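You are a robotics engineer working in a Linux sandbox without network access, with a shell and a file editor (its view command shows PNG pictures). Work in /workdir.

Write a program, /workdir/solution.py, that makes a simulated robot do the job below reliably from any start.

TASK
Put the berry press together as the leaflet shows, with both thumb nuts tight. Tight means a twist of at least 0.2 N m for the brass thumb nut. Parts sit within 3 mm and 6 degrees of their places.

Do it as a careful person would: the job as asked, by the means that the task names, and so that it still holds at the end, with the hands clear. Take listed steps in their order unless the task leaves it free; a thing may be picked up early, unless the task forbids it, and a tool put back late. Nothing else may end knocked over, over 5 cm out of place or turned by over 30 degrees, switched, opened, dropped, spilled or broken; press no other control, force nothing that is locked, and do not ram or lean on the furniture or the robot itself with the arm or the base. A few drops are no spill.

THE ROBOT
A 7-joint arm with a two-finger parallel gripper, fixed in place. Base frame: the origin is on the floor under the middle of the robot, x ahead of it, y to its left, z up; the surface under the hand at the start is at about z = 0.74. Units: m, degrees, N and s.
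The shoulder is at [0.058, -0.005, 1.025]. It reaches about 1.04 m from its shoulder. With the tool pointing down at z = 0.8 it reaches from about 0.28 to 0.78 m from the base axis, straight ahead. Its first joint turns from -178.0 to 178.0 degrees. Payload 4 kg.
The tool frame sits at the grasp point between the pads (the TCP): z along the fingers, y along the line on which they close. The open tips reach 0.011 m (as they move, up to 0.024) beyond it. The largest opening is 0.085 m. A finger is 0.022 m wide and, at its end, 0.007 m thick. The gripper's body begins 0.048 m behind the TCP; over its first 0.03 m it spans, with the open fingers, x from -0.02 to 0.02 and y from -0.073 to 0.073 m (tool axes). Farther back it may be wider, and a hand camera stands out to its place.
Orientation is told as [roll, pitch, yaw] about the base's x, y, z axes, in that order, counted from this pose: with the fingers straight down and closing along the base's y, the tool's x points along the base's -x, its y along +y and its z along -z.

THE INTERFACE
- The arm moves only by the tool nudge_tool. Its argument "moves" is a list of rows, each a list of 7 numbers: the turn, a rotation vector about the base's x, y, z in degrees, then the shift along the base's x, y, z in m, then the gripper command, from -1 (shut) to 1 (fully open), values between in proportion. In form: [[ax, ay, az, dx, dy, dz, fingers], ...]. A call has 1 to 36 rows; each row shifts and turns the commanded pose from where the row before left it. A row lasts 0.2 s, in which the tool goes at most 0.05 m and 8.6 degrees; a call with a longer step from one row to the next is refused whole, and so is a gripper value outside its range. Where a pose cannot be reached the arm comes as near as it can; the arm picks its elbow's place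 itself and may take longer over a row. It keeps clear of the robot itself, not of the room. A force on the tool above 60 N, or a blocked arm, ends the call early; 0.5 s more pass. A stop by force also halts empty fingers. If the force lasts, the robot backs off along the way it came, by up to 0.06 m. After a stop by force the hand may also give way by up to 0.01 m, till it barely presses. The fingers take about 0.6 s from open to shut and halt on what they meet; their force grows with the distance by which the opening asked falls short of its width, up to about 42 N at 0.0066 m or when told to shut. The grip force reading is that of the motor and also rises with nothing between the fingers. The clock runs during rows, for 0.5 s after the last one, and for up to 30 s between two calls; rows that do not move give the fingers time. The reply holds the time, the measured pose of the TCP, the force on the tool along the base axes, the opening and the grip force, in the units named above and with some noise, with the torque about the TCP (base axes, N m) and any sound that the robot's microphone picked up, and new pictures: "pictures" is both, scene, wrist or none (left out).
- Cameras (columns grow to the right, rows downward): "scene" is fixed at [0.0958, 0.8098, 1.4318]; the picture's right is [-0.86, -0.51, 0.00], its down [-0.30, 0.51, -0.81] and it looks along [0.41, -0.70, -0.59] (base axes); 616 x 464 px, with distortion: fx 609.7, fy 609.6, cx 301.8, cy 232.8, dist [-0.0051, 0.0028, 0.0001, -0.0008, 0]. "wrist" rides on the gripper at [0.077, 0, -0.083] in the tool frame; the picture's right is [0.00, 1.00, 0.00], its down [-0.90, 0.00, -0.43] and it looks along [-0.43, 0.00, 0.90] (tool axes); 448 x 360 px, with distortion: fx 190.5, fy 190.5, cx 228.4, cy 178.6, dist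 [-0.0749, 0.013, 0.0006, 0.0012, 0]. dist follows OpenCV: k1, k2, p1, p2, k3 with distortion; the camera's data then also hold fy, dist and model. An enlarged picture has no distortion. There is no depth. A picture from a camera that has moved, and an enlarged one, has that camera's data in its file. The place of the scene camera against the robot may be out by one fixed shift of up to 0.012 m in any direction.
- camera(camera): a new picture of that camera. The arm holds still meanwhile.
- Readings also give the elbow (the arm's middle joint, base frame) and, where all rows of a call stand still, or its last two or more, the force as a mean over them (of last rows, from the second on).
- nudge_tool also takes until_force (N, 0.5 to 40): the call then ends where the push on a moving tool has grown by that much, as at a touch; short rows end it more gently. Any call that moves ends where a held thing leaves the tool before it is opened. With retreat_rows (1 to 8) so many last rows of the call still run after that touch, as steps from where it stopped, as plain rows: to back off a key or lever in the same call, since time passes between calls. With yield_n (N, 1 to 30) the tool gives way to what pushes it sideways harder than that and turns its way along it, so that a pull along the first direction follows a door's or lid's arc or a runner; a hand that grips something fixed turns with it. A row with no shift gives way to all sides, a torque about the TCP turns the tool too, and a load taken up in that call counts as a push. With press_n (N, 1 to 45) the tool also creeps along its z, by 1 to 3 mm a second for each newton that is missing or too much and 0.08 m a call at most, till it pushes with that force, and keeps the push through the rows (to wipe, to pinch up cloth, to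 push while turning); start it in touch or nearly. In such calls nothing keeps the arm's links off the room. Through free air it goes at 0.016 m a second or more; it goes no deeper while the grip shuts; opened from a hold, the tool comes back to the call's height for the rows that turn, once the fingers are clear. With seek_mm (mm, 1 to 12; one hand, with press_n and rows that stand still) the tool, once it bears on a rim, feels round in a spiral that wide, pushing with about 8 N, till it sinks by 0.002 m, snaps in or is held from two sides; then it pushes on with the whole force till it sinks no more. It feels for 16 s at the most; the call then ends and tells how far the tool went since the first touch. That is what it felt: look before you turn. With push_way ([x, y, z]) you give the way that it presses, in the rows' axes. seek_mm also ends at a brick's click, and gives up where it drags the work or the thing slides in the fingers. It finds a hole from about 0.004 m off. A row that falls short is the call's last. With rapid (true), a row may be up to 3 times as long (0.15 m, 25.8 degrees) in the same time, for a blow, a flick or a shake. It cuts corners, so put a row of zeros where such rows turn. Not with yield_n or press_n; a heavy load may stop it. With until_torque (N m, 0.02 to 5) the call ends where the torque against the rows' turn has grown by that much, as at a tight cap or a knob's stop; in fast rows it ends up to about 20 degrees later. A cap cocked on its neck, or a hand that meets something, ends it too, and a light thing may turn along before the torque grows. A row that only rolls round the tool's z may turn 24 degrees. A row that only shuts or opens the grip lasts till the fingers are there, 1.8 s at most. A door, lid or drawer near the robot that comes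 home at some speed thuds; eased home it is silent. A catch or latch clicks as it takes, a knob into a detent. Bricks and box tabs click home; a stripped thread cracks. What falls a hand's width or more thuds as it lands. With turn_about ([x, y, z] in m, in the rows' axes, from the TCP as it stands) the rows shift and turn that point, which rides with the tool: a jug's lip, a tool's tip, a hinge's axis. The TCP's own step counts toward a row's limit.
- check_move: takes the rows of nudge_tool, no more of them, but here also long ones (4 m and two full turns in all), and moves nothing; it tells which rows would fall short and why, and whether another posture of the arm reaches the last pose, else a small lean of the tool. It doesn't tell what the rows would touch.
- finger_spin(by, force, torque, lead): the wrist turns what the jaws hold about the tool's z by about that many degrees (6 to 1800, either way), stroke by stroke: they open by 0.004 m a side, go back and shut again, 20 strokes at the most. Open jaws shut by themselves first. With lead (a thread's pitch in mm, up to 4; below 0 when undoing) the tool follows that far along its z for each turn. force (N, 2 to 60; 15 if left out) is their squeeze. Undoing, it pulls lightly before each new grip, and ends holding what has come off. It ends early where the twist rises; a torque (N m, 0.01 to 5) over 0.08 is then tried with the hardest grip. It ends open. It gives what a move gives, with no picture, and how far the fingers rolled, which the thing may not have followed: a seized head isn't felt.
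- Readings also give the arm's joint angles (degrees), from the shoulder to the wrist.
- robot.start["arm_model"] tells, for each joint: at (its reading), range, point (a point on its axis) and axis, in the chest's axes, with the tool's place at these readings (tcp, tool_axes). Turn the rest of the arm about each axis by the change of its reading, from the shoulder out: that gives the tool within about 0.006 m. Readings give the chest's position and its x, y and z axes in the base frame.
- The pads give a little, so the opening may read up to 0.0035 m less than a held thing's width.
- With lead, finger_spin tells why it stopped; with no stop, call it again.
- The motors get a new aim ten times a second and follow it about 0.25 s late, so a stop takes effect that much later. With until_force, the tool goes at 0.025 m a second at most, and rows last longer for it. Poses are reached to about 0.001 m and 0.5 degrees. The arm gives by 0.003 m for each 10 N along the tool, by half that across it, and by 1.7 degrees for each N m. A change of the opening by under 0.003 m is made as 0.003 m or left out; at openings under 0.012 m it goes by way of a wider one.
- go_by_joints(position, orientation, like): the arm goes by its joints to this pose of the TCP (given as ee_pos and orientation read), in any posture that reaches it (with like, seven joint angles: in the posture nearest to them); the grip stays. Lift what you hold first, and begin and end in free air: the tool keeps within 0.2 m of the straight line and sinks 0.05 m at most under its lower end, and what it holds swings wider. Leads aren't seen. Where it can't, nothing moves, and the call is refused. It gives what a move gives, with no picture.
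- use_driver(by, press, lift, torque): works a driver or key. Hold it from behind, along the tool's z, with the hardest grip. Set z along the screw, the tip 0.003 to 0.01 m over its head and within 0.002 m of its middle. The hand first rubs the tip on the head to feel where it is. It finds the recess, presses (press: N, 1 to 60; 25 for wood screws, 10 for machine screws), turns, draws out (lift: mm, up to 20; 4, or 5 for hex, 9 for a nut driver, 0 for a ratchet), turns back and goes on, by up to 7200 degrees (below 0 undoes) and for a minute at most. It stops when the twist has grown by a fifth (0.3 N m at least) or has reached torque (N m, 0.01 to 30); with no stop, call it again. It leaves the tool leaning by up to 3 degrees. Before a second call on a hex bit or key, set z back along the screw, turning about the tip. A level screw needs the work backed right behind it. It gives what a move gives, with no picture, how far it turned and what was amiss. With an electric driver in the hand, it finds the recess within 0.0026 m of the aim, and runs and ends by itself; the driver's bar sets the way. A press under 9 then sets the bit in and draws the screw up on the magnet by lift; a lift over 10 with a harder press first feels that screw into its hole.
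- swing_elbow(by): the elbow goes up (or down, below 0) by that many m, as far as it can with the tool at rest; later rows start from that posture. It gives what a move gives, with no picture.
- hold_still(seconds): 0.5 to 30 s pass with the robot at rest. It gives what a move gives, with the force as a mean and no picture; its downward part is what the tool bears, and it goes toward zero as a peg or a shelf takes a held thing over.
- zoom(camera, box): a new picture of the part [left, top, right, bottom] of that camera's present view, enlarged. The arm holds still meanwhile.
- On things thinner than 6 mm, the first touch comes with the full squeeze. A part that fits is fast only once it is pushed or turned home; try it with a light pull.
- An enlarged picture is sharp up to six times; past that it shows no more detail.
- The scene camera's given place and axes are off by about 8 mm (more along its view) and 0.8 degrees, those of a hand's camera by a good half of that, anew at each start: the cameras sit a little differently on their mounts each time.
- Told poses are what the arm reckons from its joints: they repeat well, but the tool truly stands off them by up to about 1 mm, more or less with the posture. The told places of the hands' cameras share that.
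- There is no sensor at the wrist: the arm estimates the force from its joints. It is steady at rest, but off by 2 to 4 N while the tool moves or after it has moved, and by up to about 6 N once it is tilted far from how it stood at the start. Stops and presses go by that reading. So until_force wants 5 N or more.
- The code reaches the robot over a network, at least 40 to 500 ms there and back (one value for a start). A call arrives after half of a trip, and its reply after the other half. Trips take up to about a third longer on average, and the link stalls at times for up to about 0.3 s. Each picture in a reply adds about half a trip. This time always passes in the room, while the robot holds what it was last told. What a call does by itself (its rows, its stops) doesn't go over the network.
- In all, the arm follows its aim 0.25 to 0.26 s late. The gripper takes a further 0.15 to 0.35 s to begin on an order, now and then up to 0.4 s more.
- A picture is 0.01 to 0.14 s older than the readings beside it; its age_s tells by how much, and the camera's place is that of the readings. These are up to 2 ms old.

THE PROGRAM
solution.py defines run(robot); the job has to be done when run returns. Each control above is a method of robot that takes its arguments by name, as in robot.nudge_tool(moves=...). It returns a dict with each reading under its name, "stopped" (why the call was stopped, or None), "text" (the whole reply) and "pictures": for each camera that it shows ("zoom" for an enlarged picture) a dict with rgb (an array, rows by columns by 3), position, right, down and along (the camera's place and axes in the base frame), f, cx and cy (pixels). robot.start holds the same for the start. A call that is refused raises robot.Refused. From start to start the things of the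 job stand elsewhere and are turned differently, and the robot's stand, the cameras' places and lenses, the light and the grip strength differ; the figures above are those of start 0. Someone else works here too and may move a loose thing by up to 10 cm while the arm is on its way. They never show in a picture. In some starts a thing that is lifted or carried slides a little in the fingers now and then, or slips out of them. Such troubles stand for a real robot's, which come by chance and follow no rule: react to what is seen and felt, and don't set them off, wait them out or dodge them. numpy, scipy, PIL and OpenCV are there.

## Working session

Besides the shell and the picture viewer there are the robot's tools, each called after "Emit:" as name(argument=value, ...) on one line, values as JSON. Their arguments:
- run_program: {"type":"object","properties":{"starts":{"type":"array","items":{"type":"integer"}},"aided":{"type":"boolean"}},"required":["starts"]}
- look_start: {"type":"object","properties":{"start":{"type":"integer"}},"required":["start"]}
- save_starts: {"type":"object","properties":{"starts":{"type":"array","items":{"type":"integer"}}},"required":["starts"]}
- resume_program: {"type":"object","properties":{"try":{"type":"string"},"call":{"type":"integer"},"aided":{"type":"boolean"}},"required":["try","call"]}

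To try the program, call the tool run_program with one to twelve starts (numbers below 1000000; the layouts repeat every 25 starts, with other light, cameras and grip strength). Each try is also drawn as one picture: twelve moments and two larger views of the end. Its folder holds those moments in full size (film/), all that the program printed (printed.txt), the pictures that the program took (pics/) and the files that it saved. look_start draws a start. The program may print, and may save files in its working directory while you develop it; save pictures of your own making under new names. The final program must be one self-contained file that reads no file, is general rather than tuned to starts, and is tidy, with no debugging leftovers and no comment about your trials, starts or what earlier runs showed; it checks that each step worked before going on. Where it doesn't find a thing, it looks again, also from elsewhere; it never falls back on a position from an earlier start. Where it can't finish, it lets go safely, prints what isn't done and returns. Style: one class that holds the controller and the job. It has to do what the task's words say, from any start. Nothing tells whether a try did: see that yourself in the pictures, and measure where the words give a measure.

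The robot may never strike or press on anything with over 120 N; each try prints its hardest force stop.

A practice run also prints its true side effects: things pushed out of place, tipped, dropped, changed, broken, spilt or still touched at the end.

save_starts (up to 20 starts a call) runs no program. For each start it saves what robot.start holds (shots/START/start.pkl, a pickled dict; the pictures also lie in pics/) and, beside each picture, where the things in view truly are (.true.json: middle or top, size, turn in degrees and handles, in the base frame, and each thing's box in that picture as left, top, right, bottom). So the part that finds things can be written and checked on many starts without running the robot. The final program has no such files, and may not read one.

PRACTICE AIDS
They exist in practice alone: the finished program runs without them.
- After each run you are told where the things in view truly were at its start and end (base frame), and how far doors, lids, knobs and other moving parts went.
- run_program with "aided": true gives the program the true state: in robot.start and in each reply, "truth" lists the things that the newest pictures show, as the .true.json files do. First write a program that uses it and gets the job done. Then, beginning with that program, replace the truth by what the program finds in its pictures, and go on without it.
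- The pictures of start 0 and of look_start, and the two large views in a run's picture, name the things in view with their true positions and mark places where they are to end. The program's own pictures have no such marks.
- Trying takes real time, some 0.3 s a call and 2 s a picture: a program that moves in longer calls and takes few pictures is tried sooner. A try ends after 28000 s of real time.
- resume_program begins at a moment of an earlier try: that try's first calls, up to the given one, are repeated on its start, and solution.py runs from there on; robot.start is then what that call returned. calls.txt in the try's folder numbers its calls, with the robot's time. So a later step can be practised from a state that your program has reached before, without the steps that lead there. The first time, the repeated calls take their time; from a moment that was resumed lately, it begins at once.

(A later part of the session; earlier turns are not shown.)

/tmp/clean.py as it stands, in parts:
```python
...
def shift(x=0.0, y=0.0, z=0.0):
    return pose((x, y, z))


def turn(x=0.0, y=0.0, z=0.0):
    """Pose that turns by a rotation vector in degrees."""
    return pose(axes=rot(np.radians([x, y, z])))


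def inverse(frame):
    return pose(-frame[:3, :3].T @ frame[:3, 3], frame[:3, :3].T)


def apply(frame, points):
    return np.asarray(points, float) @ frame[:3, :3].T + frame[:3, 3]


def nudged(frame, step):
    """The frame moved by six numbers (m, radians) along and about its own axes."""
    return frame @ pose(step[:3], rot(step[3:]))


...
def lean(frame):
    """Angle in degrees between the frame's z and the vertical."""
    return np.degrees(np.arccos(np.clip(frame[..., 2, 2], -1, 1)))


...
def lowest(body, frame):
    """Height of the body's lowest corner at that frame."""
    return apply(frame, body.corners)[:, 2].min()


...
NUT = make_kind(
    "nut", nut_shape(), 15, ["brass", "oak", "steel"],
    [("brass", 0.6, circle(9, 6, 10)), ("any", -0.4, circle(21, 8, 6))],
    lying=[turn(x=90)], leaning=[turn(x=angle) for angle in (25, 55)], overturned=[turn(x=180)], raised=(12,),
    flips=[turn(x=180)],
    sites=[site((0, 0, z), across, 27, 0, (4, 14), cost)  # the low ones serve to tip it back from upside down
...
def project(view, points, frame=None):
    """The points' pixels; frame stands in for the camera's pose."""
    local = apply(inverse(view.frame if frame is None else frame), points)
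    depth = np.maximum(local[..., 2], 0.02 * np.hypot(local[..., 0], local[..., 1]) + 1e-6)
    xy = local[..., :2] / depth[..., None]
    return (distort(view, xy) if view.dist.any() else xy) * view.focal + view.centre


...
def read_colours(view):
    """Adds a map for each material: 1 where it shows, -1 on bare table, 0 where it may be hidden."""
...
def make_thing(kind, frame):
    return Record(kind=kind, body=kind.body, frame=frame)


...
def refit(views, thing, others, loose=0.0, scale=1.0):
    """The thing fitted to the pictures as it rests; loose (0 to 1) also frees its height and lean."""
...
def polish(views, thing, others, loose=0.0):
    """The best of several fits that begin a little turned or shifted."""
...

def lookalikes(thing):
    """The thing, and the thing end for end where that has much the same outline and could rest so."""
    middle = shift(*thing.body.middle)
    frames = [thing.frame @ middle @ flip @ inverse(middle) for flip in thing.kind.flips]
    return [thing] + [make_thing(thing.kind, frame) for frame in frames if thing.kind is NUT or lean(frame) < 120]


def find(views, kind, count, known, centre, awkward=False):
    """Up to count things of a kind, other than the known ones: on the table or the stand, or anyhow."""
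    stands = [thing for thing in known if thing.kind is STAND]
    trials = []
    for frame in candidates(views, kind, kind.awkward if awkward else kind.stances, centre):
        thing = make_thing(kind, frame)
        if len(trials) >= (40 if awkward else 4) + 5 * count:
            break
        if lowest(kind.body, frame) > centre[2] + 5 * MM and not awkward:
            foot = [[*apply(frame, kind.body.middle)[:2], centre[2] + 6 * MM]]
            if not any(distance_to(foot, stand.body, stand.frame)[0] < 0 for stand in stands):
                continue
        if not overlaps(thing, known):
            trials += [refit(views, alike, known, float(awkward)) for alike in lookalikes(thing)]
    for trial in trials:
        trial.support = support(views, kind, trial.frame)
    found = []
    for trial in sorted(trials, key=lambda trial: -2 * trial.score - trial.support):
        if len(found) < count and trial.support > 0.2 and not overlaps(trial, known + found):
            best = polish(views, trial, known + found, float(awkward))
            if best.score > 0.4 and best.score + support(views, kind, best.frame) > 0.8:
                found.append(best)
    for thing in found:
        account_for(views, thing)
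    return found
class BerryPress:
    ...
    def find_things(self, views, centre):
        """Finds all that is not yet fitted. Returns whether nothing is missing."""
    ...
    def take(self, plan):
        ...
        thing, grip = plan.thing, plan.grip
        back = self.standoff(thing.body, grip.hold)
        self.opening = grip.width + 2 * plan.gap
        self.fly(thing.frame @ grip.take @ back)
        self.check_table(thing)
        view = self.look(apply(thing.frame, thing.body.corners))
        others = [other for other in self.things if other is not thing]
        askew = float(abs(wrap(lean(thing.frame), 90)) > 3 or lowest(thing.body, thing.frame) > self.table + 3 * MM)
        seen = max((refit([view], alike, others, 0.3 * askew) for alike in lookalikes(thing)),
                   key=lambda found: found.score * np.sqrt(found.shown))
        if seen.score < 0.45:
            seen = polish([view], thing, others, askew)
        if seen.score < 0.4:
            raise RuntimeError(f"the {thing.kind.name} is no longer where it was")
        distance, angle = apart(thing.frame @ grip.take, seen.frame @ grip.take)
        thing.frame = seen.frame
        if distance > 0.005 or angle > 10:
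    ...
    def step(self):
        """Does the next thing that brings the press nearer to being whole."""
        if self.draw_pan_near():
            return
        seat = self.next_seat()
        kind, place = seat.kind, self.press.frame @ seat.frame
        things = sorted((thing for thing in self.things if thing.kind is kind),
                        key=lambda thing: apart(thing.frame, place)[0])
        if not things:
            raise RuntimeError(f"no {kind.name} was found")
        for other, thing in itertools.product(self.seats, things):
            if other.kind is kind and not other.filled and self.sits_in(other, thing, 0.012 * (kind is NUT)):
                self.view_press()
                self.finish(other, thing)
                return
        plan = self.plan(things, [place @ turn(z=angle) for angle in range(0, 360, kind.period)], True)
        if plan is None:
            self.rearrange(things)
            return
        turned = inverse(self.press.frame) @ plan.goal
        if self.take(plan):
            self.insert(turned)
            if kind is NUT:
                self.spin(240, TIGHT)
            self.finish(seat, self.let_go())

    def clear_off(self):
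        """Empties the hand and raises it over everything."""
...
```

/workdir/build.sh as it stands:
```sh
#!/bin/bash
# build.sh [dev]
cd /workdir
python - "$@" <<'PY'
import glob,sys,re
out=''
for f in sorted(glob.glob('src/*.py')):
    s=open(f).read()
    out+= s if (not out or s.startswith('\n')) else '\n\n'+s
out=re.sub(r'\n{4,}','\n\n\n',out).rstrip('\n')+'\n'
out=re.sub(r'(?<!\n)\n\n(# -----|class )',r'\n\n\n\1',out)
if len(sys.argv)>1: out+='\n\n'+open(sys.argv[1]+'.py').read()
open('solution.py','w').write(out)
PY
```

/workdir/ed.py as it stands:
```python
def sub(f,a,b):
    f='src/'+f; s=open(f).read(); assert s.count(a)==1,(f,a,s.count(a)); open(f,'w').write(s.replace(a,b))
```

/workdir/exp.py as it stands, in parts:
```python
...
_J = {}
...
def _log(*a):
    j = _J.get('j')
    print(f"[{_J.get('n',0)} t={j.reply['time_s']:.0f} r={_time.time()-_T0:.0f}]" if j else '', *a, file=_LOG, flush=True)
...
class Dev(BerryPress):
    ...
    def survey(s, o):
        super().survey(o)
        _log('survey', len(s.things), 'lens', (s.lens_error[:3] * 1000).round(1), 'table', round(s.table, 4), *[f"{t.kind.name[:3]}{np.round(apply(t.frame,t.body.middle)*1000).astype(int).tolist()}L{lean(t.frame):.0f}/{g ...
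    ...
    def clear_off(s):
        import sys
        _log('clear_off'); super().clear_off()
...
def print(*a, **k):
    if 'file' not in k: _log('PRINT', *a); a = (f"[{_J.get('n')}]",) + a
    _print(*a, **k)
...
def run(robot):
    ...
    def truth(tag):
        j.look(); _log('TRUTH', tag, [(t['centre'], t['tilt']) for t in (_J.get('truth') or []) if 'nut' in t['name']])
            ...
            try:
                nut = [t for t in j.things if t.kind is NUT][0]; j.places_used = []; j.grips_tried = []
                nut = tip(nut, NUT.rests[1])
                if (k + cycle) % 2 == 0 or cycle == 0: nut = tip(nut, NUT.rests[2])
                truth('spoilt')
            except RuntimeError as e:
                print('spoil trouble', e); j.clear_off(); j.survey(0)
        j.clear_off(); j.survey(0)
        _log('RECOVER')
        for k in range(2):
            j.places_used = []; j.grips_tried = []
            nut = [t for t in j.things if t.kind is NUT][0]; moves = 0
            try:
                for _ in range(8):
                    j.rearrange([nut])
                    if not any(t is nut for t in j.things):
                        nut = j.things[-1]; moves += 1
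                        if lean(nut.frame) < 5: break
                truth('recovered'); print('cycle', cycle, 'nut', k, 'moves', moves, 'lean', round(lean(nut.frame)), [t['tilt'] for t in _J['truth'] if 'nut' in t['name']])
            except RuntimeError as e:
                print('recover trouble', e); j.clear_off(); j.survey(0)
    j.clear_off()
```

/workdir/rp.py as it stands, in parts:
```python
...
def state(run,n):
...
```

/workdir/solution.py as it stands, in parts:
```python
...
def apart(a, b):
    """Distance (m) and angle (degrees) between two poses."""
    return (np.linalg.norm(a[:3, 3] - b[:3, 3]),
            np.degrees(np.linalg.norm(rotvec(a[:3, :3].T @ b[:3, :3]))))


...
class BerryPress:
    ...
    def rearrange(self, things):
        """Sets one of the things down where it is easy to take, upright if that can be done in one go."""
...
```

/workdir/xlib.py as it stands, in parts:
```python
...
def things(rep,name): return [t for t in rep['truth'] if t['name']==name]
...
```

```bash
cd /workdir && for s in 3 14; do echo == $s; grep -v "   load\|clear_off" runs/041_start$s/log.txt | sed -E 's/ t=[0-9]+ r=[0-9]+//; s/survey.*(nut.*nut.*)$/survey \1/' | cut -c1-150; done
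```

```text
== 3
[31] survey nut[526, -465, 748]L0/0.65 nut[535, -533, 748]L0/0.63
[31] take nut (525.8,-465.2,740.7 r[0.0, 0.0, -25.3]) w27 tilt60 roll0 q7 -133 gap9 hold [ 0. 16. 26.]
[37]    seen (-0.3,0.2,0.1 r[0.0, -0.0, 4.6]) score 0.70 width 27.5 F 26.9
[37] set_down (506.9,-446.7,753.8 r[29.6, 110.4, 110.4])
[44]    now (0.6,0.7,-0.3 r[0.0, -0.6, -0.0]) 0.72
[44] take nut (506.2,-446.7,754.5 r[30.1, 110.0, 110.0]) w27 tilt30 roll-0 q7 -56 gap9 hold [ 0. 16. -8.]
[49]    seen (0.1,0.4,-0.1 r[-0.0, 0.1, -0.0]) score 0.69 width 27.5 F 26.9
[49] set_down (510.5,-440.4,755.0 r[0.0, 180.0, 0.0])
[56]    now (-0.3,-0.3,-0.0 r[-0.0, -0.0, -3.5]) 0.68
[57] TRUTH spoilt [([0.511, -0.442, 0.748], 179), ([0.534, -0.534, 0.747], 0)]
[57] take nut (534.5,-532.8,740.6 r[0.0, 0.0, 55.8]) w27 tilt60 roll0 q7 -117 gap9 hold [16.  0. 26.]
[62]    seen (0.2,0.0,0.3 r[-0.0, -0.0, -4.4]) score 0.67 width 27.5 F 27.1
[62] set_down (570.2,-370.8,753.8 r[-90.7, -52.4, -90.7])
[69] PRINT spoil trouble the nut did not stay where it was set down
[90] survey nut[511, -440, 746]L0/0.62 nut[567, -360, 754]L90/0.56
[111] survey nut[511, -441, 746]L0/0.60 nut[567, -360, 754]L90/0.57
[111] RECOVER
[111] take nut (510.8,-440.8,740.5 r[0.0, 0.0, 52.4]) w27 tilt0 roll0 q7 7 gap9 hold [ 0.  0. 27.]
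[114]    seen (-0.3,0.1,14.5 r[180.0, -3.1, -0.0]) score 0.68 width 44.8 F 0.1
[114] take nut (510.5,-440.9,755.0 r[162.8, 76.7, 0.0]) w27 tilt30 roll0 q7 64 gap9 hold [  9.   0. -14.]
[119]    seen (0.3,0.7,-0.7 r[-0.0, 0.0, 1.4]) score 0.71 width 28.1 F 26.9
[119] set_down (492.7,-413.2,753.8 r[46.7, -80.9, 46.7])
[126] PRINT recover trouble the nut did not stay where it was set down
[147] survey nut[567, -360, 754]L90/0.57 nut[497, -427, 748]L0/0.50
[147] take nut (563.0,-366.4,754.4 r[32.9, 108.0, 108.0]) w27 tilt30 roll-0 q7 61 gap9 hold [ 0. 16. 26.]
[152]    seen (-0.2,0.5,-0.1 r[0.0, 3.0, 0.0]) score 0.71 width 27.2 F 26.6
[152] set_down (573.8,-364.5,740.5 r[0.0, 0.0, 150.0])
[159]    now (0.0,-0.5,0.0 r[0.0, 0.0, 3.0]) 0.72
[160] TRUTH recovered [([0.497, -0.426, 0.754], 90), ([0.574, -0.364, 0.747], 0)]
[160] PRINT cycle 0 nut 1 moves 1 lean 0 [90, 0]
[160] take nut (497.1,-427.1,740.6 r[-0.0, -0.0, 1.1]) w27 tilt60 roll-0 q7 -139 gap9 hold [ 8. 13. 26.]
[164]    seen (-0.0,2.7,0.2 r[-0.0, 0.0, -31.8]) score 0.43 width 45.5 F 0.0
[164] take nut (497.1,-424.4,740.8 r[-0.0, 0.0, -30.7]) w27 tilt30 roll0 q7 52 gap9 hold [ 5. 10. 28.]
[167]    seen (0.0,0.0,0.0 r[0.0, 0.0, 0.0]) score 0.36 width 45.5 F 0.1
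[167] PRINT spoil trouble the nut is no longer where it was
[188] survey nut[574, -363, 748]L0/0.64 nut[497, -426, 748]L0/0.48
[188] take nut (574.4,-363.2,740.6 r[0.0, 0.0, 48.9]) w27 tilt45 roll0 q7 -128 gap9 hold [13.  8. 28.]
[193]    seen (-0.2,0.1,-0.1 r[-0.0, -0.0, 2.3]) score 0.71 width 27.5 F 26.5
[193] set_down (577.5,-358.2,753.8 r[64.2, -64.2, 23.5])
[200]    now (1.3,-0.5,-0.9 r[-0.5, -0.3, -0.0]) 0.73
[200] take nut (578.8,-358.0,754.7 r[63.9, -64.5, 23.1]) w27 tilt30 roll-0 q7 64 gap9 hold [13.  8. -8.]
[205]    seen (0.3,-0.4,-0.4 r[-0.3, -0.1, -0.0]) score 0.70 width 27.5 F 26.6
[205] set_down (573.8,-364.5,755.0 r[127.3, 127.3, 0.0])
[212]    now (0.2,0.6,-0.1 r[-0.0, 0.0, -2.3]) 0.63
[213] TRUTH spoilt [([0.497, -0.426, 0.754], 90), ([0.574, -0.366, 0.748], 179)]
[234] survey nut[574, -364, 746]L0/0.62 nut[497, -426, 748]L0/0.51
[234] RECOVER
[234] take nut (574.5,-364.5,740.5 r[0.0, 0.0, 48.3]) w27 tilt0 roll0 q7 -6 gap9 hold [ 0.  0. 27.]
[237]    seen (-0.6,0.1,14.6 r[180.0, 2.0, 0.0]) score 0.65 width 45.2 F 0.0
[237] take nut (574.0,-364.9,755.1 r[163.4, 75.5, 0.0]) w27 tilt30 roll0 q7 60 gap9 hold [  9.   0. -14.]
[242]    seen (0.5,0.5,-0.7 r[-0.0, 0.0, -1.6]) score 0.73 width 27.5 F 26.8
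[242] set_down (577.5,-358.2,753.8 r[46.7, -80.9, 46.7])
[249] PRINT recover trouble the nut did not stay where it was set down
[270] survey nut[497, -426, 748]L0/0.49 nut[586, -376, 754]L90/0.49
[270] take nut (496.9,-426.3,740.5 r[-0.0, -0.0, 56.8]) w27 tilt0 roll-0 q7 11 gap9 hold [ 0.  0. 27.]
[273]    seen (0.0,0.0,0.0 r[0.0, 0.0, 0.0]) score 0.33 width 45.2 F 0.0
[273] PRINT recover trouble the nut is no longer where it was
[294] survey nut[497, -426, 748]L0/0.51 nut[586, -376, 754]L90/0.49
== 14
[31] survey nut[671, -76, 747]L0/0.63 nut[579, -249, 747]L0/0.62
[31] take nut (671.3,-76.3,739.5 r[0.0, 0.0, 50.3]) w27 tilt0 roll-0 q7 -3 gap9 hold [ 0.  0. 27.]
[36]    seen (-1.1,0.1,0.3 r[-0.0, -0.0, -1.8]) score 0.74 width 28.0 F 44.2
[36] set_down (648.5,-116.4,739.5 r[0.0, 0.0, 30.0])
[43]    now (0.1,0.6,0.3 r[-0.0, -0.0, 0.8]) 0.74
[43] take nut (648.3,-115.9,739.8 r[-0.0, -0.0, 30.8]) w27 tilt30 roll0 q7 50 gap9 hold [10.  5. 28.]
[48]    seen (1.0,0.2,0.3 r[0.0, -0.0, 0.2]) score 0.72 width 27.6 F 43.9
[48] set_down (652.1,-110.1,752.9 r[64.2, -64.2, 23.5])
[55]    now (0.4,1.0,-1.8 r[0.5, 0.3, 0.0]) 0.69
[55] take nut (652.4,-108.2,753.8 r[64.6, -64.0, 23.9]) w27 tilt30 roll0 q7 50 gap9 hold [13.  8. -8.]
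[60]    seen (-0.5,0.7,-0.5 r[0.1, 0.1, -0.0]) score 0.65 width 27.2 F 43.6
[60] set_down (648.5,-116.4,754.0 r[127.3, -127.3, -0.0])
[67]    now (-0.3,-0.3,-0.3 r[-0.0, 0.0, -2.8]) 0.62
[68] TRUTH spoilt [([0.578, -0.25, 0.747], 0), ([0.648, -0.116, 0.747], 180)]
[68] take nut (579.1,-249.5,739.5 r[-0.0, 0.0, -51.0]) w27 tilt60 roll-0 q7 136 gap9 hold [  8. -13.  26.]
[73]    seen (0.6,0.1,0.5 r[-0.0, -0.0, -5.8]) score 0.71 width 27.6 F 43.9
[73] set_down (571.4,-244.3,752.9 r[29.6, -110.4, 110.4])
[80]    now (-0.3,-1.1,-0.2 r[0.0, -0.1, 0.0]) 0.70
[80] take nut (572.2,-244.2,753.7 r[29.6, -110.4, 110.4]) w27 tilt30 roll0 q7 62 gap9 hold [  8. -13.  -8.]
[85]    seen (-0.1,-0.1,-0.3 r[-0.5, 0.8, 0.0]) score 0.65 width 27.6 F 44.4
[85] set_down (571.4,-251.6,754.0 r[173.9, 46.6, 0.0])
[92]    now (-0.1,0.4,0.1 r[0.0, 0.0, -1.1]) 0.65
[93] TRUTH spoilt [([0.572, -0.252, 0.748], 179), ([0.648, -0.116, 0.747], 180)]
[114] survey nut[573, -251, 746]L0/0.58 nut[648, -116, 745]L0/0.57
[114] RECOVER
[114] take nut (572.7,-251.0,739.5 r[0.0, 0.0, 0.4]) w27 tilt0 roll0 q7 -4 gap9 hold [ 0.  0. 27.]
[117]    seen (-0.4,-1.0,14.4 r[180.0, 1.6, 0.0]) score 0.65 width 45.2 F 0.1
[117] take nut (572.3,-251.9,754.0 r[180.0, 2.2, 0.0]) w27 tilt60 roll-0 q7 -138 gap9 hold [  8. -14.  -9.]
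[122]    seen (-0.4,-0.4,0.1 r[0.0, 0.0, 4.2]) score 0.63 width 27.6 F 43.2
[122] set_down (577.7,-247.9,752.9 r[-25.4, -94.6, 69.3])
[129]    now (-0.6,-0.9,-0.1 r[-0.4, 0.6, -0.0]) 0.64
[129] take nut (578.2,-248.7,753.4 r[-25.9, -94.3, 68.8]) w27 tilt60 roll-0 q7 159 gap9 hold [  5. -10.  28.]
[134]    seen (-0.3,-0.8,0.3 r[-0.0, -0.0, 0.0]) score 0.71 width 28.0 F 43.9
[134] set_down (571.4,-251.6,739.5 r[0.0, 0.0, 90.0])
[141]    now (-0.5,0.8,0.5 r[-0.0, -0.0, -1.9]) 0.72
[142] TRUTH recovered [([0.57, -0.252, 0.747], 0), ([0.648, -0.116, 0.747], 180)]
[142] PRINT cycle 0 nut 0 moves 2 lean 0 [0, 180]
[142] take nut (647.8,-115.5,739.5 r[0.0, 0.0, -3.9]) w27 tilt0 roll-0 q7 7 gap9 hold [ 0.  0. 27.]
[145]    seen (0.0,-1.1,14.4 r[180.0, 2.3, 0.0]) score 0.63 width 45.2 F 0.1
[145] take nut (647.8,-116.6,754.0 r[-180.0, 3.7, -0.0]) w27 tilt30 roll0 q7 48 gap9 hold [  5.  -8. -14.]
[150]    seen (0.4,-0.8,-0.4 r[0.0, -0.0, -3.2]) score 0.69 width 27.2 F 44.4
[150] set_down (543.5,-157.0,752.9 r[-93.4, -0.0, -46.7])
[157]    now (-0.1,-1.0,0.9 r[0.5, -0.8, -0.0]) 0.68
[157] take nut (543.4,-155.9,753.7 r[-93.3, -0.8, -46.0]) w27 tilt30 roll0 q7 43 gap9 hold [  8. -13.  26.]
[162]    seen (-0.6,-0.2,1.2 r[0.4, -0.8, 0.0]) score 0.69 width 27.6 F 43.4
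[162] set_down (547.1,-150.7,739.5 r[0.0, 0.0, -60.0])
[169]    now (-0.4,0.3,0.3 r[-0.0, -0.0, -6.0]) 0.70
[170] TRUTH recovered [([0.57, -0.252, 0.747], 0), ([0.546, -0.15, 0.747], 0)]
[170] PRINT cycle 0 nut 1 moves 2 lean 0 [0, 0]
[170] take nut (570.6,-252.1,740.0 r[0.0, -0.0, 88.1]) w27 tilt30 roll-0 q7 38 gap9 hold [  5. -10.  28.]
[175]    seen (0.3,-0.5,0.3 r[-0.0, -0.0, 0.2]) score 0.71 width 28.0 F 43.7
[175] set_down (577.7,-247.9,752.9 r[-25.4, -94.6, 69.3])
[179]    OFF (3.4,-0.1,-2.1 r[0.2, 0.5, -0.1]) [-91.6, 86.5, -63.4, 97.2, 13.7, 22.6, 88.1]
[182]    now (-4.5,-3.4,-0.4 r[-0.9, 1.5, 0.0]) 0.69
[183] TRUTH spoilt [([0.574, -0.255, 0.754], 90), ([0.546, -0.15, 0.747], 0)]
[183] take nut (547.2,-150.2,739.9 r[-0.0, -0.0, -66.0]) w27 tilt30 roll0 q7 8 gap9 hold [ 5. 10. 28.]
[188]    seen (-0.0,0.1,0.4 r[0.0, -0.0, 0.3]) score 0.71 width 28.0 F 43.4
[188] set_down (550.7,-144.4,752.9 r[77.9, -45.0, -0.0])
[192]    OFF (3.9,0.1,-2.2 r[0.1, 0.3, -0.3]) [-82.3, 91.5, -70.9, 85.6, 24.1, 52.3, 91.6]
[195]    now (-4.5,3.5,-0.1 r[3.8, 6.6, 0.0]) 0.67
[195] take nut (545.9,-141.5,753.7 r[80.8, -39.7, 6.0]) w27 tilt30 roll0 q7 45 gap9 hold [ 8. 13. -8.]
[200]    seen (-1.2,0.2,-1.0 r[0.3, 0.5, -0.0]) score 0.65 width 27.2 F 43.7
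[200] set_down (547.1,-150.7,754.0 r[155.9, -90.0, -0.0])
[207]    now (-0.1,-1.0,-0.3 r[-0.0, 0.0, -0.7]) 0.61
[208] TRUTH spoilt [([0.574, -0.255, 0.754], 90), ([0.547, -0.15, 0.748], 180)]
[229] survey nut[547, -150, 746]L0/0.61 nut[573, -256, 753]L90/0.46
[229] RECOVER
[229] take nut (547.0,-149.6,739.5 r[0.0, 0.0, -50.8]) w27 tilt0 roll-0 q7 -4 gap9 hold [ 0.  0. 27.]
[232]    seen (0.4,-0.8,14.5 r[-180.0, 1.7, -0.0]) score 0.66 width 45.2 F 0.1
[232] take nut (546.7,-150.4,754.1 r[-161.9, 78.7, -0.0]) w27 tilt60 roll0 q7 150 gap9 hold [ 8. 14. -9.]
[237]    seen (0.8,-1.1,-0.1 r[-0.0, 0.0, 3.2]) score 0.62 width 27.6 F 43.1
[237] set_down (550.7,-144.4,752.9 r[77.9, -45.0, -0.0])
[244] PRINT recover trouble the nut did not stay where it was set down
[265] survey nut[532, -142, 747]L0/0.46 nut[572, -256, 753]L90/0.47
[265] take nut (531.6,-141.9,739.8 r[-0.0, -0.0, -12.8]) w27 tilt0 roll0 q7 4 gap9 hold [ 0.  0. 27.]
[268]    seen (0.0,0.0,0.0 r[0.0, 0.0, 0.0]) score 0.35 width 45.2 F 0.0
[268] PRINT recover trouble the nut is no longer where it was
[289] survey nut[532, -142, 747]L0/0.49 nut[573, -256, 753]L90/0.46
```

```bash
cd /workdir && python - <<'E'
from ed import sub
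sub('d_search.py','''def lookalikes(thing):
    """The thing, and the thing end for end where that has much the same outline and could rest so."""
    middle = shift(*thing.body.middle)
    frames = [thing.frame @ middle @ flip @ inverse(middle) for flip in thing.kind.flips]
    return [thing] + [make_thing(thing.kind, frame) for frame in frames if thing.kind is NUT or lean(frame) < 120]
''','''def lookalikes(thing, thorough=False):
    """The thing, and the thing end for end where it could rest so; if thorough, a nut in every attitude."""
    kind, middle = thing.kind, shift(*thing.body.middle)
    frames = [thing.frame @ middle @ flip @ inverse(middle) for flip in kind.flips]
    if thorough and kind is NUT:
        foot = shift(*(thing.frame @ middle)[:2, 3], lowest(kind.body, thing.frame))
        upright, lying, overturned = (stances[0] for stances in kind.rests)
        frames += [foot @ upright, foot @ overturned] + [foot @ turn(z=yaw) @ lying for yaw in range(0, 360, 30)]
    return [thing] + [make_thing(kind, frame) for frame in frames if kind is NUT or lean(frame) < 120]
''')
sub('d_search.py','''            best = polish(views, trial, known + found, float(awkward))
''','''            if kind is NUT:
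                trial = max((refit(views, alike, known + found, float(awkward)) for alike in lookalikes(trial, True)),
                            key=lambda result: result.score)
            best = polish(views, trial, known + found, float(awkward))
''')
sub('h_job.py','''for alike in lookalikes(thing)),''','''for alike in lookalikes(thing, True)),''')
E
cat src/[a-h]*.py > /tmp/clean.py; cat > updown2.py <<'E'
from rp import *
import time
for run in sorted(glob.glob('runs/04[01]*'))+sorted(glob.glob('runs/02[23]*')):
    L=open(run+'/log.txt').read().split('\n'); out=[]
    for i,l in enumerate(L):
        if 'take nut' in l:
            n0=int(l[1:].split()[0]); ns=sorted(int(os.path.basename(f)[1:5]) for f in glob.glob(run+'/s0*.pkl'))
            ns=[n for n in ns if n>n0][:2]
            if len(ns)<2: continue
            j,v=state(run,ns[1])
            if v.dist.any() or j.load: continue
            t=min([t for t in j.things if t.kind is NUT],key=lambda t:np.linalg.norm(project(v,apply(t.frame,t.body.middle))-[224,180]))
            t0=time.time(); rs=[refit([v],a,[o for o in j.things if o is not t]) for a in lookalikes(t,True)]
            rs.sort(key=lambda r:-r.score*r.shown**.5); b=rs[0]
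            o=next((r for r in rs if r.frame[:3,2]@b.frame[:3,2]<0.9))
            out.append(f"{ns[1]}:{lean(t.frame):.0f}>{lean(b.frame):.0f} {b.score:.2f} x{o.score*o.shown**.5/(b.score*b.shown**.5+1e-9):.2f}")
    print(run[5:],' | '.join(out),f"{time.time()-t0:.1f}s")
E
python updown2.py
```

```text
040_start3106 23:0>180 0.62 x0.83 | 26:180>180 0.62 x0.81 | 38:180>180 0.64 x0.79 | 50:180>180 0.67 x0.72 | 62:90>90 0.71 x0.75 | 74:0>0 0.75 x0.65 0.4s
041_start14 34:0>0 0.74 x0.65 | 46:0>0 0.73 x0.61 | 58:90>90 0.65 x0.79 | 71:0>0 0.71 x0.61 | 83:90>90 0.64 x0.80 | 117:0>180 0.64 x0.72 | 120:180>180 0.62 x0.72 | 132:90>90 0.71 x0.70 | 145:0>180 0.63 x0.78 | 148:180>180 0.68 x0.74 | 160:90>90 0.69 x0.76 | 173:0>0 0.73 x0.59 | 186:0>0 0.72 x0.61 | 198:90>90 0.64 x0.77 | 232:0>180 0.66 x0.70 | 235:180>180 0.62 x0.76 | 268:0>90 0.67 x0.61 0.4s
041_start3 35:0>0 0.71 x0.61 | 47:90>90 0.68 x0.78 | 60:0>0 0.66 x0.62 | 114:0>180 0.68 x0.75 | 117:180>180 0.71 x0.73 | 150:90>90 0.71 x0.73 | 164:0>90 0.72 x0.69 | 167:0>90 0.72 x0.71 | 191:0>0 0.70 x0.68 | 203:90>90 0.70 x0.75 | 237:0>180 0.64 x0.80 | 240:180>180 0.72 x0.73 | 273:0>90 0.70 x0.92 0.4s
041_start9 35:0>0 0.73 x0.66 | 63:0>0 0.72 x0.64 | 75:90>90 0.64 x0.80 | 109:0>0 0.73 x0.67 | 122:0>180 0.62 x0.75 | 125:180>180 0.61 x0.76 | 137:90>90 0.69 x0.69 | 151:0>0 0.73 x0.62 | 164:0>0 0.67 x0.72 | 176:90>90 0.64 x0.76 | 210:0>180 0.61 x0.77 | 213:180>180 0.62 x0.76 | 225:90>90 0.68 x0.71 | 238:0>90 0.61 x0.76 0.4s
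022_start11 221:0>0 0.75 x0.64 | 245:0>0 0.72 x0.74 | 257:0>0 0.74 x0.66 0.4s
022_start12 247:0>0 0.74 x0.62 | 272:0>0 0.75 x0.66 0.4s
022_start29 222:0>0 0.71 x0.56 | 246:0>90 0.00 x0.78 | 270:0>0 0.71 x0.62 0.4s
022_start9 274:0>0 0.72 x0.66 | 299:0>0 0.73 x0.67 0.4s
023_start13 221:0>0 0.72 x0.67 | 245:0>0 0.71 x0.69 0.4s
023_start15 235:0>0 0.73 x0.62 | 259:0>0 0.73 x0.60 | 286:0>0 0.72 x0.69 | 298:0>0 0.74 x0.58 0.4s
023_start19 225:0>0 0.75 x0.75 | 237:0>0 0.76 x0.65 | 261:0>0 0.74 x0.74 | 273:0>0 0.74 x0.65 | 301:0>0 0.74 x0.67 0.4s
023_start32 265:0>90 0.01 x0.98 | 289:0>0 0.73 x0.66 | 314:0>0 0.74 x0.64 0.4s
```

```bash
cd /workdir && python - <<'E'
from ed import sub
sub('d_search.py','''        frames += [foot @ upright, foot @ overturned] + [foot @ turn(z=yaw) @ lying for yaw in range(0, 360, 30)]
''','''        stances = [upright, overturned] + [turn(z=yaw) @ lying for yaw in range(0, 360, 30)]
        frames += [foot @ stance for stance in stances if abs(stance[:3, 2] @ thing.frame[:3, 2]) < 0.8]
''')
sub('d_search.py','''(stances[0] for stances in kind.rests)''','''(group[0] for group in kind.rests)''')
E
cat src/[a-h]*.py > /tmp/clean.py; python updown2.py | head -4 | grep -o "[0-9]*:[0-9]*>90 [0-9.]* x[0-9.]*" | tr '\n' '|'; echo; cat > survnut.py <<'E'
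from rp import *
import time
for run in sys.argv[1:]:
    for l in open(run+'/log.txt'):
        if '] survey ' not in l: continue
        n0=int(l[1:].split()[0]); ns=sorted(int(os.path.basename(f)[1:5]) for f in glob.glob(run+'/s0*.pkl'))
        j,_=state(run,min([n for n in ns if n>n0] or [ns[-1]])); j.load=None
        vs=[v for v in (state(run,n)[1] for n in ns if n0-31<n<=n0) if v.dist.any()][-10:]
        for v in vs: v.frame=nudged(v.told,j.lens_error); read_colours(v)
        t0=time.time(); j.find_things(vs,np.r_[j.press.frame[:2,3],j.table])
        print(run[5:],n0,'was',re.findall(r'nut\[[^]]*\](L\S+)',l),'now',[f"{np.round(apply(t.frame,t.body.middle)*1000).astype(int).tolist()}L{lean(t.frame):.0f}/{t.score:.2f}" for t in j.things if t.kind is NUT],f"{time.time()-t0:.0f}s",flush=True)
E
for s in 3 9 14; do python survnut.py runs/041_start$s > /tmp/sn$s.txt 2>&1 & done; python survnut.py runs/022_start9 runs/022_start12 runs/023_start13 runs/023_start19 > /tmp/snx.txt 2>&1; wait; cat /tmp/sn3.txt /tmp/sn9.txt /tmp/sn14.txt /tmp/snx.txt
```

```text
62:90>90 0.71 x0.75|58:90>90 0.65 x0.79|83:90>90 0.64 x0.79|132:90>90 0.71 x0.70|160:90>90 0.69 x0.76|198:90>90 0.64 x0.77|268:0>90 0.67 x0.61|47:90>90 0.68 x0.77|150:90>90 0.71 x0.73|164:0>90 0.72 x0.69|167:0>90 0.72 x0.71|203:90>90 0.70 x0.74|273:0>90 0.70 x0.92|75:90>90 0.64 x0.79|137:90>90 0.69 x0.69|176:90>90 0.64 x0.76|225:90>90 0.68 x0.71|238:0>90 0.61 x0.76|
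Traceback (most recent call last):
  File "/workdir/survnut.py", line 8, in <module>
    vs=[v for v in (state(run,n)[1] for n in ns if n0-31<n<=n0) if v.dist.any()][-10:]
                   ^^^^^^^^^^^^^^^^^^^^^^^^^^^^^^^^^^^^^^^^^^^^
  File "/workdir/survnut.py", line 8, in <genexpr>
    vs=[v for v in (state(run,n)[1] for n in ns if n0-31<n<=n0) if v.dist.any()][-10:]
                    ~~~~~^^^^^^^
  File "/workdir/rp.py", line 38, in state
    j=BerryPress.__new__(BerryPress); j.table=d['table']; j.lens_error=d['lens']; j.things=[make_thing(KINDS[k],f) for k,f in d['things']]; j.press=j.things[0]
                                                                                                                                                    ~~~~~~~~^^^
IndexError: list index out of range
Traceback (most recent call last):
  File "/workdir/survnut.py", line 8, in <module>
    vs=[v for v in (state(run,n)[1] for n in ns if n0-31<n<=n0) if v.dist.any()][-10:]
                   ^^^^^^^^^^^^^^^^^^^^^^^^^^^^^^^^^^^^^^^^^^^^
  File "/workdir/survnut.py", line 8, in <genexpr>
    vs=[v for v in (state(run,n)[1] for n in ns if n0-31<n<=n0) if v.dist.any()][-10:]
                    ~~~~~^^^^^^^
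  File "/workdir/rp.py", line 38, in state
    j=BerryPress.__new__(BerryPress); j.table=d['table']; j.lens_error=d['lens']; j.things=[make_thing(KINDS[k],f) for k,f in d['things']]; j.press=j.things[0]
                                                                                                                                                    ~~~~~~~~^^^
IndexError: list index out of range
Traceback (most recent call last):
  File "/workdir/survnut.py", line 8, in <module>
    vs=[v for v in (state(run,n)[1] for n in ns if n0-31<n<=n0) if v.dist.any()][-10:]
                   ^^^^^^^^^^^^^^^^^^^^^^^^^^^^^^^^^^^^^^^^^^^^
  File "/workdir/survnut.py", line 8, in <genexpr>
    vs=[v for v in (state(run,n)[1] for n in ns if n0-31<n<=n0) if v.dist.any()][-10:]
                    ~~~~~^^^^^^^
  File "/workdir/rp.py", line 38, in state
    j=BerryPress.__new__(BerryPress); j.table=d['table']; j.lens_error=d['lens']; j.things=[make_thing(KINDS[k],f) for k,f in d['things']]; j.press=j.things[0]
                                                                                                                                                    ~~~~~~~~^^^
IndexError: list index out of range
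Traceback (most recent call last):
  File "/workdir/survnut.py", line 8, in <module>
    vs=[v for v in (state(run,n)[1] for n in ns if n0-31<n<=n0) if v.dist.any()][-10:]
                   ^^^^^^^^^^^^^^^^^^^^^^^^^^^^^^^^^^^^^^^^^^^^
  File "/workdir/survnut.py", line 8, in <genexpr>
    vs=[v for v in (state(run,n)[1] for n in ns if n0-31<n<=n0) if v.dist.any()][-10:]
                    ~~~~~^^^^^^^
  File "/workdir/rp.py", line 38, in state
    j=BerryPress.__new__(BerryPress); j.table=d['table']; j.lens_error=d['lens']; j.things=[make_thing(KINDS[k],f) for k,f in d['things']]; j.press=j.things[0]
                                                                                                                                                    ~~~~~~~~^^^
IndexError: list index out of range
```

```bash
cd /workdir && sed -i 's/j.press=j.things\[0\]$/j.press=j.things[0] if j.things else None/' rp.py && for s in 3 9 14; do OMP_NUM_THREADS=1 python survnut.py runs/041_start$s > /tmp/sn$s.txt 2>&1 & done; OMP_NUM_THREADS=1 python survnut.py runs/022_start9 runs/022_start12 runs/023_start13 runs/023_start19 > /tmp/snx.txt 2>&1; wait; cat /tmp/sn3.txt /tmp/sn9.txt /tmp/sn14.txt /tmp/snx.txt | cut -c1-200
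```

```text
041_start3 31 was ['L0/0.65', 'L0/0.63'] now ['[526, -465, 748]L0/0.64', '[535, -533, 748]L0/0.63'] 40s
041_start3 90 was ['L0/0.62', 'L90/0.56'] now ['[511, -441, 746]L0/0.63', '[567, -360, 754]L90/0.56'] 38s
041_start3 111 was ['L0/0.60', 'L90/0.57'] now ['[511, -441, 745]L0/0.60', '[567, -360, 754]L90/0.56'] 41s
041_start3 147 was ['L90/0.57', 'L0/0.50'] now ['[567, -360, 754]L90/0.56', '[498, -425, 755]L90/0.52'] 40s
041_start3 188 was ['L0/0.64', 'L0/0.48'] now ['[574, -363, 748]L0/0.64', '[498, -425, 754]L90/0.51'] 39s
041_start3 234 was ['L0/0.62', 'L0/0.51'] now ['[574, -365, 745]L0/0.62', '[496, -428, 755]L90/0.51'] 18s
041_start3 270 was ['L0/0.49', 'L90/0.49'] now ['[497, -425, 754]L90/0.50', '[586, -376, 755]L90/0.48'] 17s
041_start3 294 was ['L0/0.51', 'L90/0.49'] now ['[498, -425, 754]L90/0.52', '[586, -376, 755]L90/0.49'] 17s
041_start9 31 was ['L0/0.63', 'L0/0.63'] now ['[586, -334, 747]L0/0.62', '[450, -282, 747]L0/0.60'] 36s
041_start9 60 was ['L0/0.65', 'L0/0.62'] now ['[583, -324, 747]L0/0.64', '[450, -282, 747]L0/0.61'] 41s
041_start9 106 was ['L0/0.61', 'L0/0.57'] now ['[601, -321, 745]L0/0.57', '[450, -282, 747]L0/0.60'] 40s
041_start9 207 was ['L0/0.55', 'L0/0.49'] now ['[603, -320, 745]L0/0.57', '[459, -268, 747]L0/0.50'] 39s
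041_start9 259 was ['L0/0.62', 'L0/0.50'] now ['[601, -321, 747]L0/0.62', '[460, -267, 746]L0/0.49'] 42s
041_start14 31 was ['L0/0.63', 'L0/0.62'] now ['[671, -76, 747]L0/0.63', '[579, -249, 746]L0/0.62'] 39s
041_start14 114 was ['L0/0.58', 'L0/0.57'] now ['[573, -251, 745]L0/0.58', '[648, -116, 745]L0/0.60'] 39s
041_start14 229 was ['L0/0.61', 'L90/0.46'] now ['[547, -150, 745]L0/0.60', '[573, -256, 754]L90/0.45'] 39s
041_start14 265 was ['L0/0.46', 'L90/0.47'] now ['[532, -142, 747]L0/0.49', '[573, -256, 753]L90/0.46'] 41s
041_start14 289 was ['L0/0.49', 'L90/0.46'] now ['[532, -142, 748]L0/0.50', '[573, -256, 753]L90/0.46'] 39s
022_start9 31 was ['L0/0.64', 'L0/0.62'] now ['[586, -334, 747]L0/0.63', '[450, -282, 747]L0/0.61'] 41s
022_start9 179 was ['L0/0.63', 'L0/0.60'] now ['[586, -334, 747]L0/0.63', '[450, -282, 747]L0/0.58'] 29s
022_start12 31 was ['L0/0.63', 'L0/0.66'] now ['[600, -347, 747]L0/0.62', '[417, -381, 747]L0/0.65'] 42s
022_start12 209 was ['L0/0.65', 'L0/0.65'] now ['[600, -346, 747]L0/0.64', '[417, -380, 747]L0/0.63'] 20s
023_start13 31 was ['L0/0.64', 'L0/0.63'] now ['[734, -220, 747]L0/0.63', '[565, -213, 747]L0/0.63'] 39s
023_start19 31 was ['L0/0.68', 'L0/0.66'] now ['[763, -198, 747]L0/0.67', '[722, -380, 748]L0/0.63'] 32s
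023_start19 298 was ['L0/0.66'] now ['[548, -246, 747]L0/0.66'] 5s
```

```bash
cd /workdir && python - <<'E'
from ed import sub
sub('d_search.py','''            if kind is NUT:
                trial = max((refit(views, alike, known + found, float(awkward)) for alike in lookalikes(trial, True)),
                            key=lambda result: result.score)
''','')
s=open('exp.py').read()
i=s.index("        _log('RECOVER')")
s=s[:i]+'''        _log('RECOVER')
        done = []; moves = troubles = 0; j.places_used = []; j.grips_tried = []
        for _ in range(24):
            left = [t for t in j.things if t.kind is NUT and not any(apart(t.frame, d)[0] < 0.012 for d in done)]
            if not left: break
            nut = left[0]
            try:
                j.rearrange([nut])
                if not any(t is nut for t in j.things):
                    moves += 1
                    if lean(j.things[-1].frame) < 5:
                        done.append(j.things[-1].frame); truth('recovered'); j.places_used = []; j.grips_tried = []
            except RuntimeError as e:
                troubles += 1; print('recover trouble', e); j.clear_off(); j.survey((0, 7, -7)[troubles % 3])
        j.clear_off(); truth('end'); print('cycle', cycle, 'done', len(done), 'moves', moves, 'troubles', troubles, 'true tilts', [t['tilt'] for t in _J['truth'] if 'nut' in t['name']])
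'''
open('exp.py','w').write(s)
E
./build.sh exp && (cd /tmp && python -c "exec(open('/workdir/solution.py').read()); print('loads')")
```

```text
[None] loads
```

Emit:
run_program(starts=[3,14,17], aided=true)

```text
start 3: the program ran to its end; ended at 520 s after 252 calls; force stops 0; side effects: none; picture: runs/042_start3/film.png
truly, at the start (base frame, m): press pan middle [0.679, -0.126, 0.824], turned -4.0 degrees; oak stave middle [0.474, 0.257, 0.79], turned -169.0 degrees; oak stave middle [0.645, 0.264, 0.79], turned -101.0 degrees; oak stave middle [0.471, 0.212, 0.79], turned -144.0 degrees; oak stave middle [0.426, -0.042, 0.79], turned 111.0 degrees; oak stave middle [0.482, 0.129, 0.79], turned -86.0 degrees; oak stave middle [0.504, -0.067, 0.79], turned -13.0 degrees; oak stave middle [0.459, -0.148, 0.79], turned -54.0 degrees; oak stave middle [0.445, 0.086, 0.79], turned 178.0 degrees; steel hoop middle [0.422, -0.319, 0.748], turned -160.0 degrees; wooden plunger middle [0.695, 0.08, 0.791], turned 62.0 degrees; crossbar middle [0.732, -0.413, 0.769], turned -64.0 degrees; brass thumb nut middle [0.525, -0.466, 0.747], turned -45.0 degrees; brass thumb nut middle [0.534, -0.534, 0.747], turned -92.0 degrees
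truly, at the end (base frame, m): press pan middle [0.679, -0.126, 0.824], turned -4.0 degrees; oak stave middle [0.474, 0.257, 0.79], turned -169.0 degrees; oak stave middle [0.645, 0.264, 0.79], turned -101.0 degrees; oak stave middle [0.471, 0.212, 0.79], turned -144.0 degrees; oak stave middle [0.426, -0.042, 0.79], turned 111.0 degrees; oak stave middle [0.482, 0.129, 0.79], turned -86.0 degrees; oak stave middle [0.504, -0.067, 0.79], turned -13.0 degrees; oak stave middle [0.459, -0.148, 0.79], turned -54.0 degrees; oak stave middle [0.445, 0.086, 0.79], turned 178.0 degrees; steel hoop middle [0.422, -0.319, 0.748], turned -160.0 degrees; wooden plunger middle [0.695, 0.08, 0.791], turned 62.0 degrees; crossbar middle [0.732, -0.413, 0.769], turned -64.0 degrees; brass thumb nut middle [0.511, -0.441, 0.747], turned 0.0 degrees; brass thumb nut middle [0.593, -0.337, 0.747], turned 95.0 degrees
[162] cycle 0 done 2 moves 4 troubles 0 true tilts [0, 0]
[182] spoil trouble the fingers did not close squarely on the nut
[252] cycle 1 done 2 moves 2 troubles 0 true tilts [0, 0]

start 14: the program ran to its end; ended at 714 s after 307 calls; force stops 0; side effects: none; picture: runs/042_start14/film.png
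truly, at the start (base frame, m): press pan middle [0.621, 0.084, 0.824], turned -5.0 degrees; oak stave middle [0.52, 0.27, 0.802], turned 81.0 degrees; oak stave middle [0.63, 0.396, 0.79], turned -156.0 degrees; oak stave middle [0.443, 0.366, 0.79], turned -115.0 degrees; oak stave middle [0.566, 0.478, 0.79], turned -78.0 degrees; oak stave middle [0.787, 0.192, 0.79], turned 69.0 degrees; oak stave middle [0.464, 0.134, 0.79], turned 73.0 degrees; oak stave middle [0.474, 0.354, 0.79], turned 86.0 degrees; oak stave middle [0.714, 0.358, 0.79], turned -42.0 degrees; steel hoop middle [0.368, -0.08, 0.748], turned -68.0 degrees; wooden plunger middle [0.672, 0.264, 0.791], turned -70.0 degrees; crossbar middle [0.694, -0.272, 0.769], turned -111.0 degrees; brass thumb nut middle [0.578, -0.25, 0.747], turned -31.0 degrees; brass thumb nut middle [0.671, -0.077, 0.747], turned -4.0 degrees
truly, at the end (base frame, m): press pan middle [0.621, 0.084, 0.824], turned -5.0 degrees; oak stave middle [0.52, 0.27, 0.802], turned 81.0 degrees; oak stave middle [0.63, 0.396, 0.79], turned -156.0 degrees; oak stave middle [0.443, 0.366, 0.79], turned -115.0 degrees; oak stave middle [0.566, 0.478, 0.79], turned -78.0 degrees; oak stave middle [0.787, 0.192, 0.79], turned 69.0 degrees; oak stave middle [0.464, 0.134, 0.79], turned 73.0 degrees; oak stave middle [0.474, 0.354, 0.79], turned 86.0 degrees; oak stave middle [0.714, 0.358, 0.79], turned -42.0 degrees; steel hoop middle [0.368, -0.08, 0.748], turned -68.0 degrees; wooden plunger middle [0.672, 0.264, 0.791], turned -70.0 degrees; crossbar middle [0.694, -0.272, 0.769], turned -111.0 degrees; brass thumb nut middle [0.583, -0.225, 0.747], turned 91.0 degrees; brass thumb nut middle [0.547, -0.15, 0.747], turned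 -55.0 degrees
[133] recover trouble the nut is no longer where it was
[201] cycle 0 done 2 moves 4 troubles 1 true tilts [0, 0]
[307] cycle 1 done 2 moves 3 troubles 0 true tilts [0, 0]

start 17: the program ran to its end; ended at 708 s after 299 calls; force stops 0; side effects: none; picture: runs/042_start17/film.png
truly, at the start (base frame, m): press pan middle [0.693, -0.126, 0.824], turned -180.0 degrees; oak stave middle [0.474, -0.121, 0.79], turned 79.0 degrees; oak stave middle [0.459, 0.133, 0.79], turned -16.0 degrees; oak stave middle [0.585, 0.048, 0.802], turned -63.0 degrees; oak stave middle [0.434, 0.085, 0.79], turned 87.0 degrees; oak stave middle [0.713, 0.005, 0.79], turned 107.0 degrees; oak stave middle [0.666, 0.238, 0.79], turned 52.0 degrees; oak stave middle [0.492, 0.181, 0.79], turned 85.0 degrees; oak stave middle [0.465, -0.02, 0.79], turned -141.0 degrees; steel hoop middle [0.447, -0.328, 0.748], turned -135.0 degrees; wooden plunger middle [0.726, 0.141, 0.791], turned -25.0 degrees; crossbar middle [0.683, -0.393, 0.769], turned 79.0 degrees; brass thumb nut middle [0.707, -0.25, 0.747], turned -81.0 degrees; brass thumb nut middle [0.756, -0.278, 0.747], turned -91.0 degrees
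truly, at the end (base frame, m): press pan middle [0.704, -0.15, 0.824], turned -166.0 degrees; oak stave middle [0.474, -0.121, 0.79], turned 79.0 degrees; oak stave middle [0.459, 0.133, 0.79], turned -16.0 degrees; oak stave middle [0.585, 0.048, 0.802], turned -63.0 degrees; oak stave middle [0.434, 0.085, 0.79], turned 87.0 degrees; oak stave middle [0.713, 0.005, 0.79], turned 107.0 degrees; oak stave middle [0.666, 0.238, 0.79], turned 52.0 degrees; oak stave middle [0.492, 0.181, 0.79], turned 85.0 degrees; oak stave middle [0.465, -0.02, 0.79], turned -141.0 degrees; steel hoop middle [0.447, -0.328, 0.748], turned -135.0 degrees; wooden plunger middle [0.726, 0.141, 0.791], turned -25.0 degrees; crossbar middle [0.683, -0.393, 0.769], turned 79.0 degrees; brass thumb nut middle [0.444, -0.337, 0.747], turned -9.0 degrees
[37] spoil trouble the nut slipped out of the fingers
[184] cycle 0 done 2 moves 5 troubles 0 true tilts [0, 0]
[299] cycle 1 done 2 moves 3 troubles 0 true tilts [0, 0]
```

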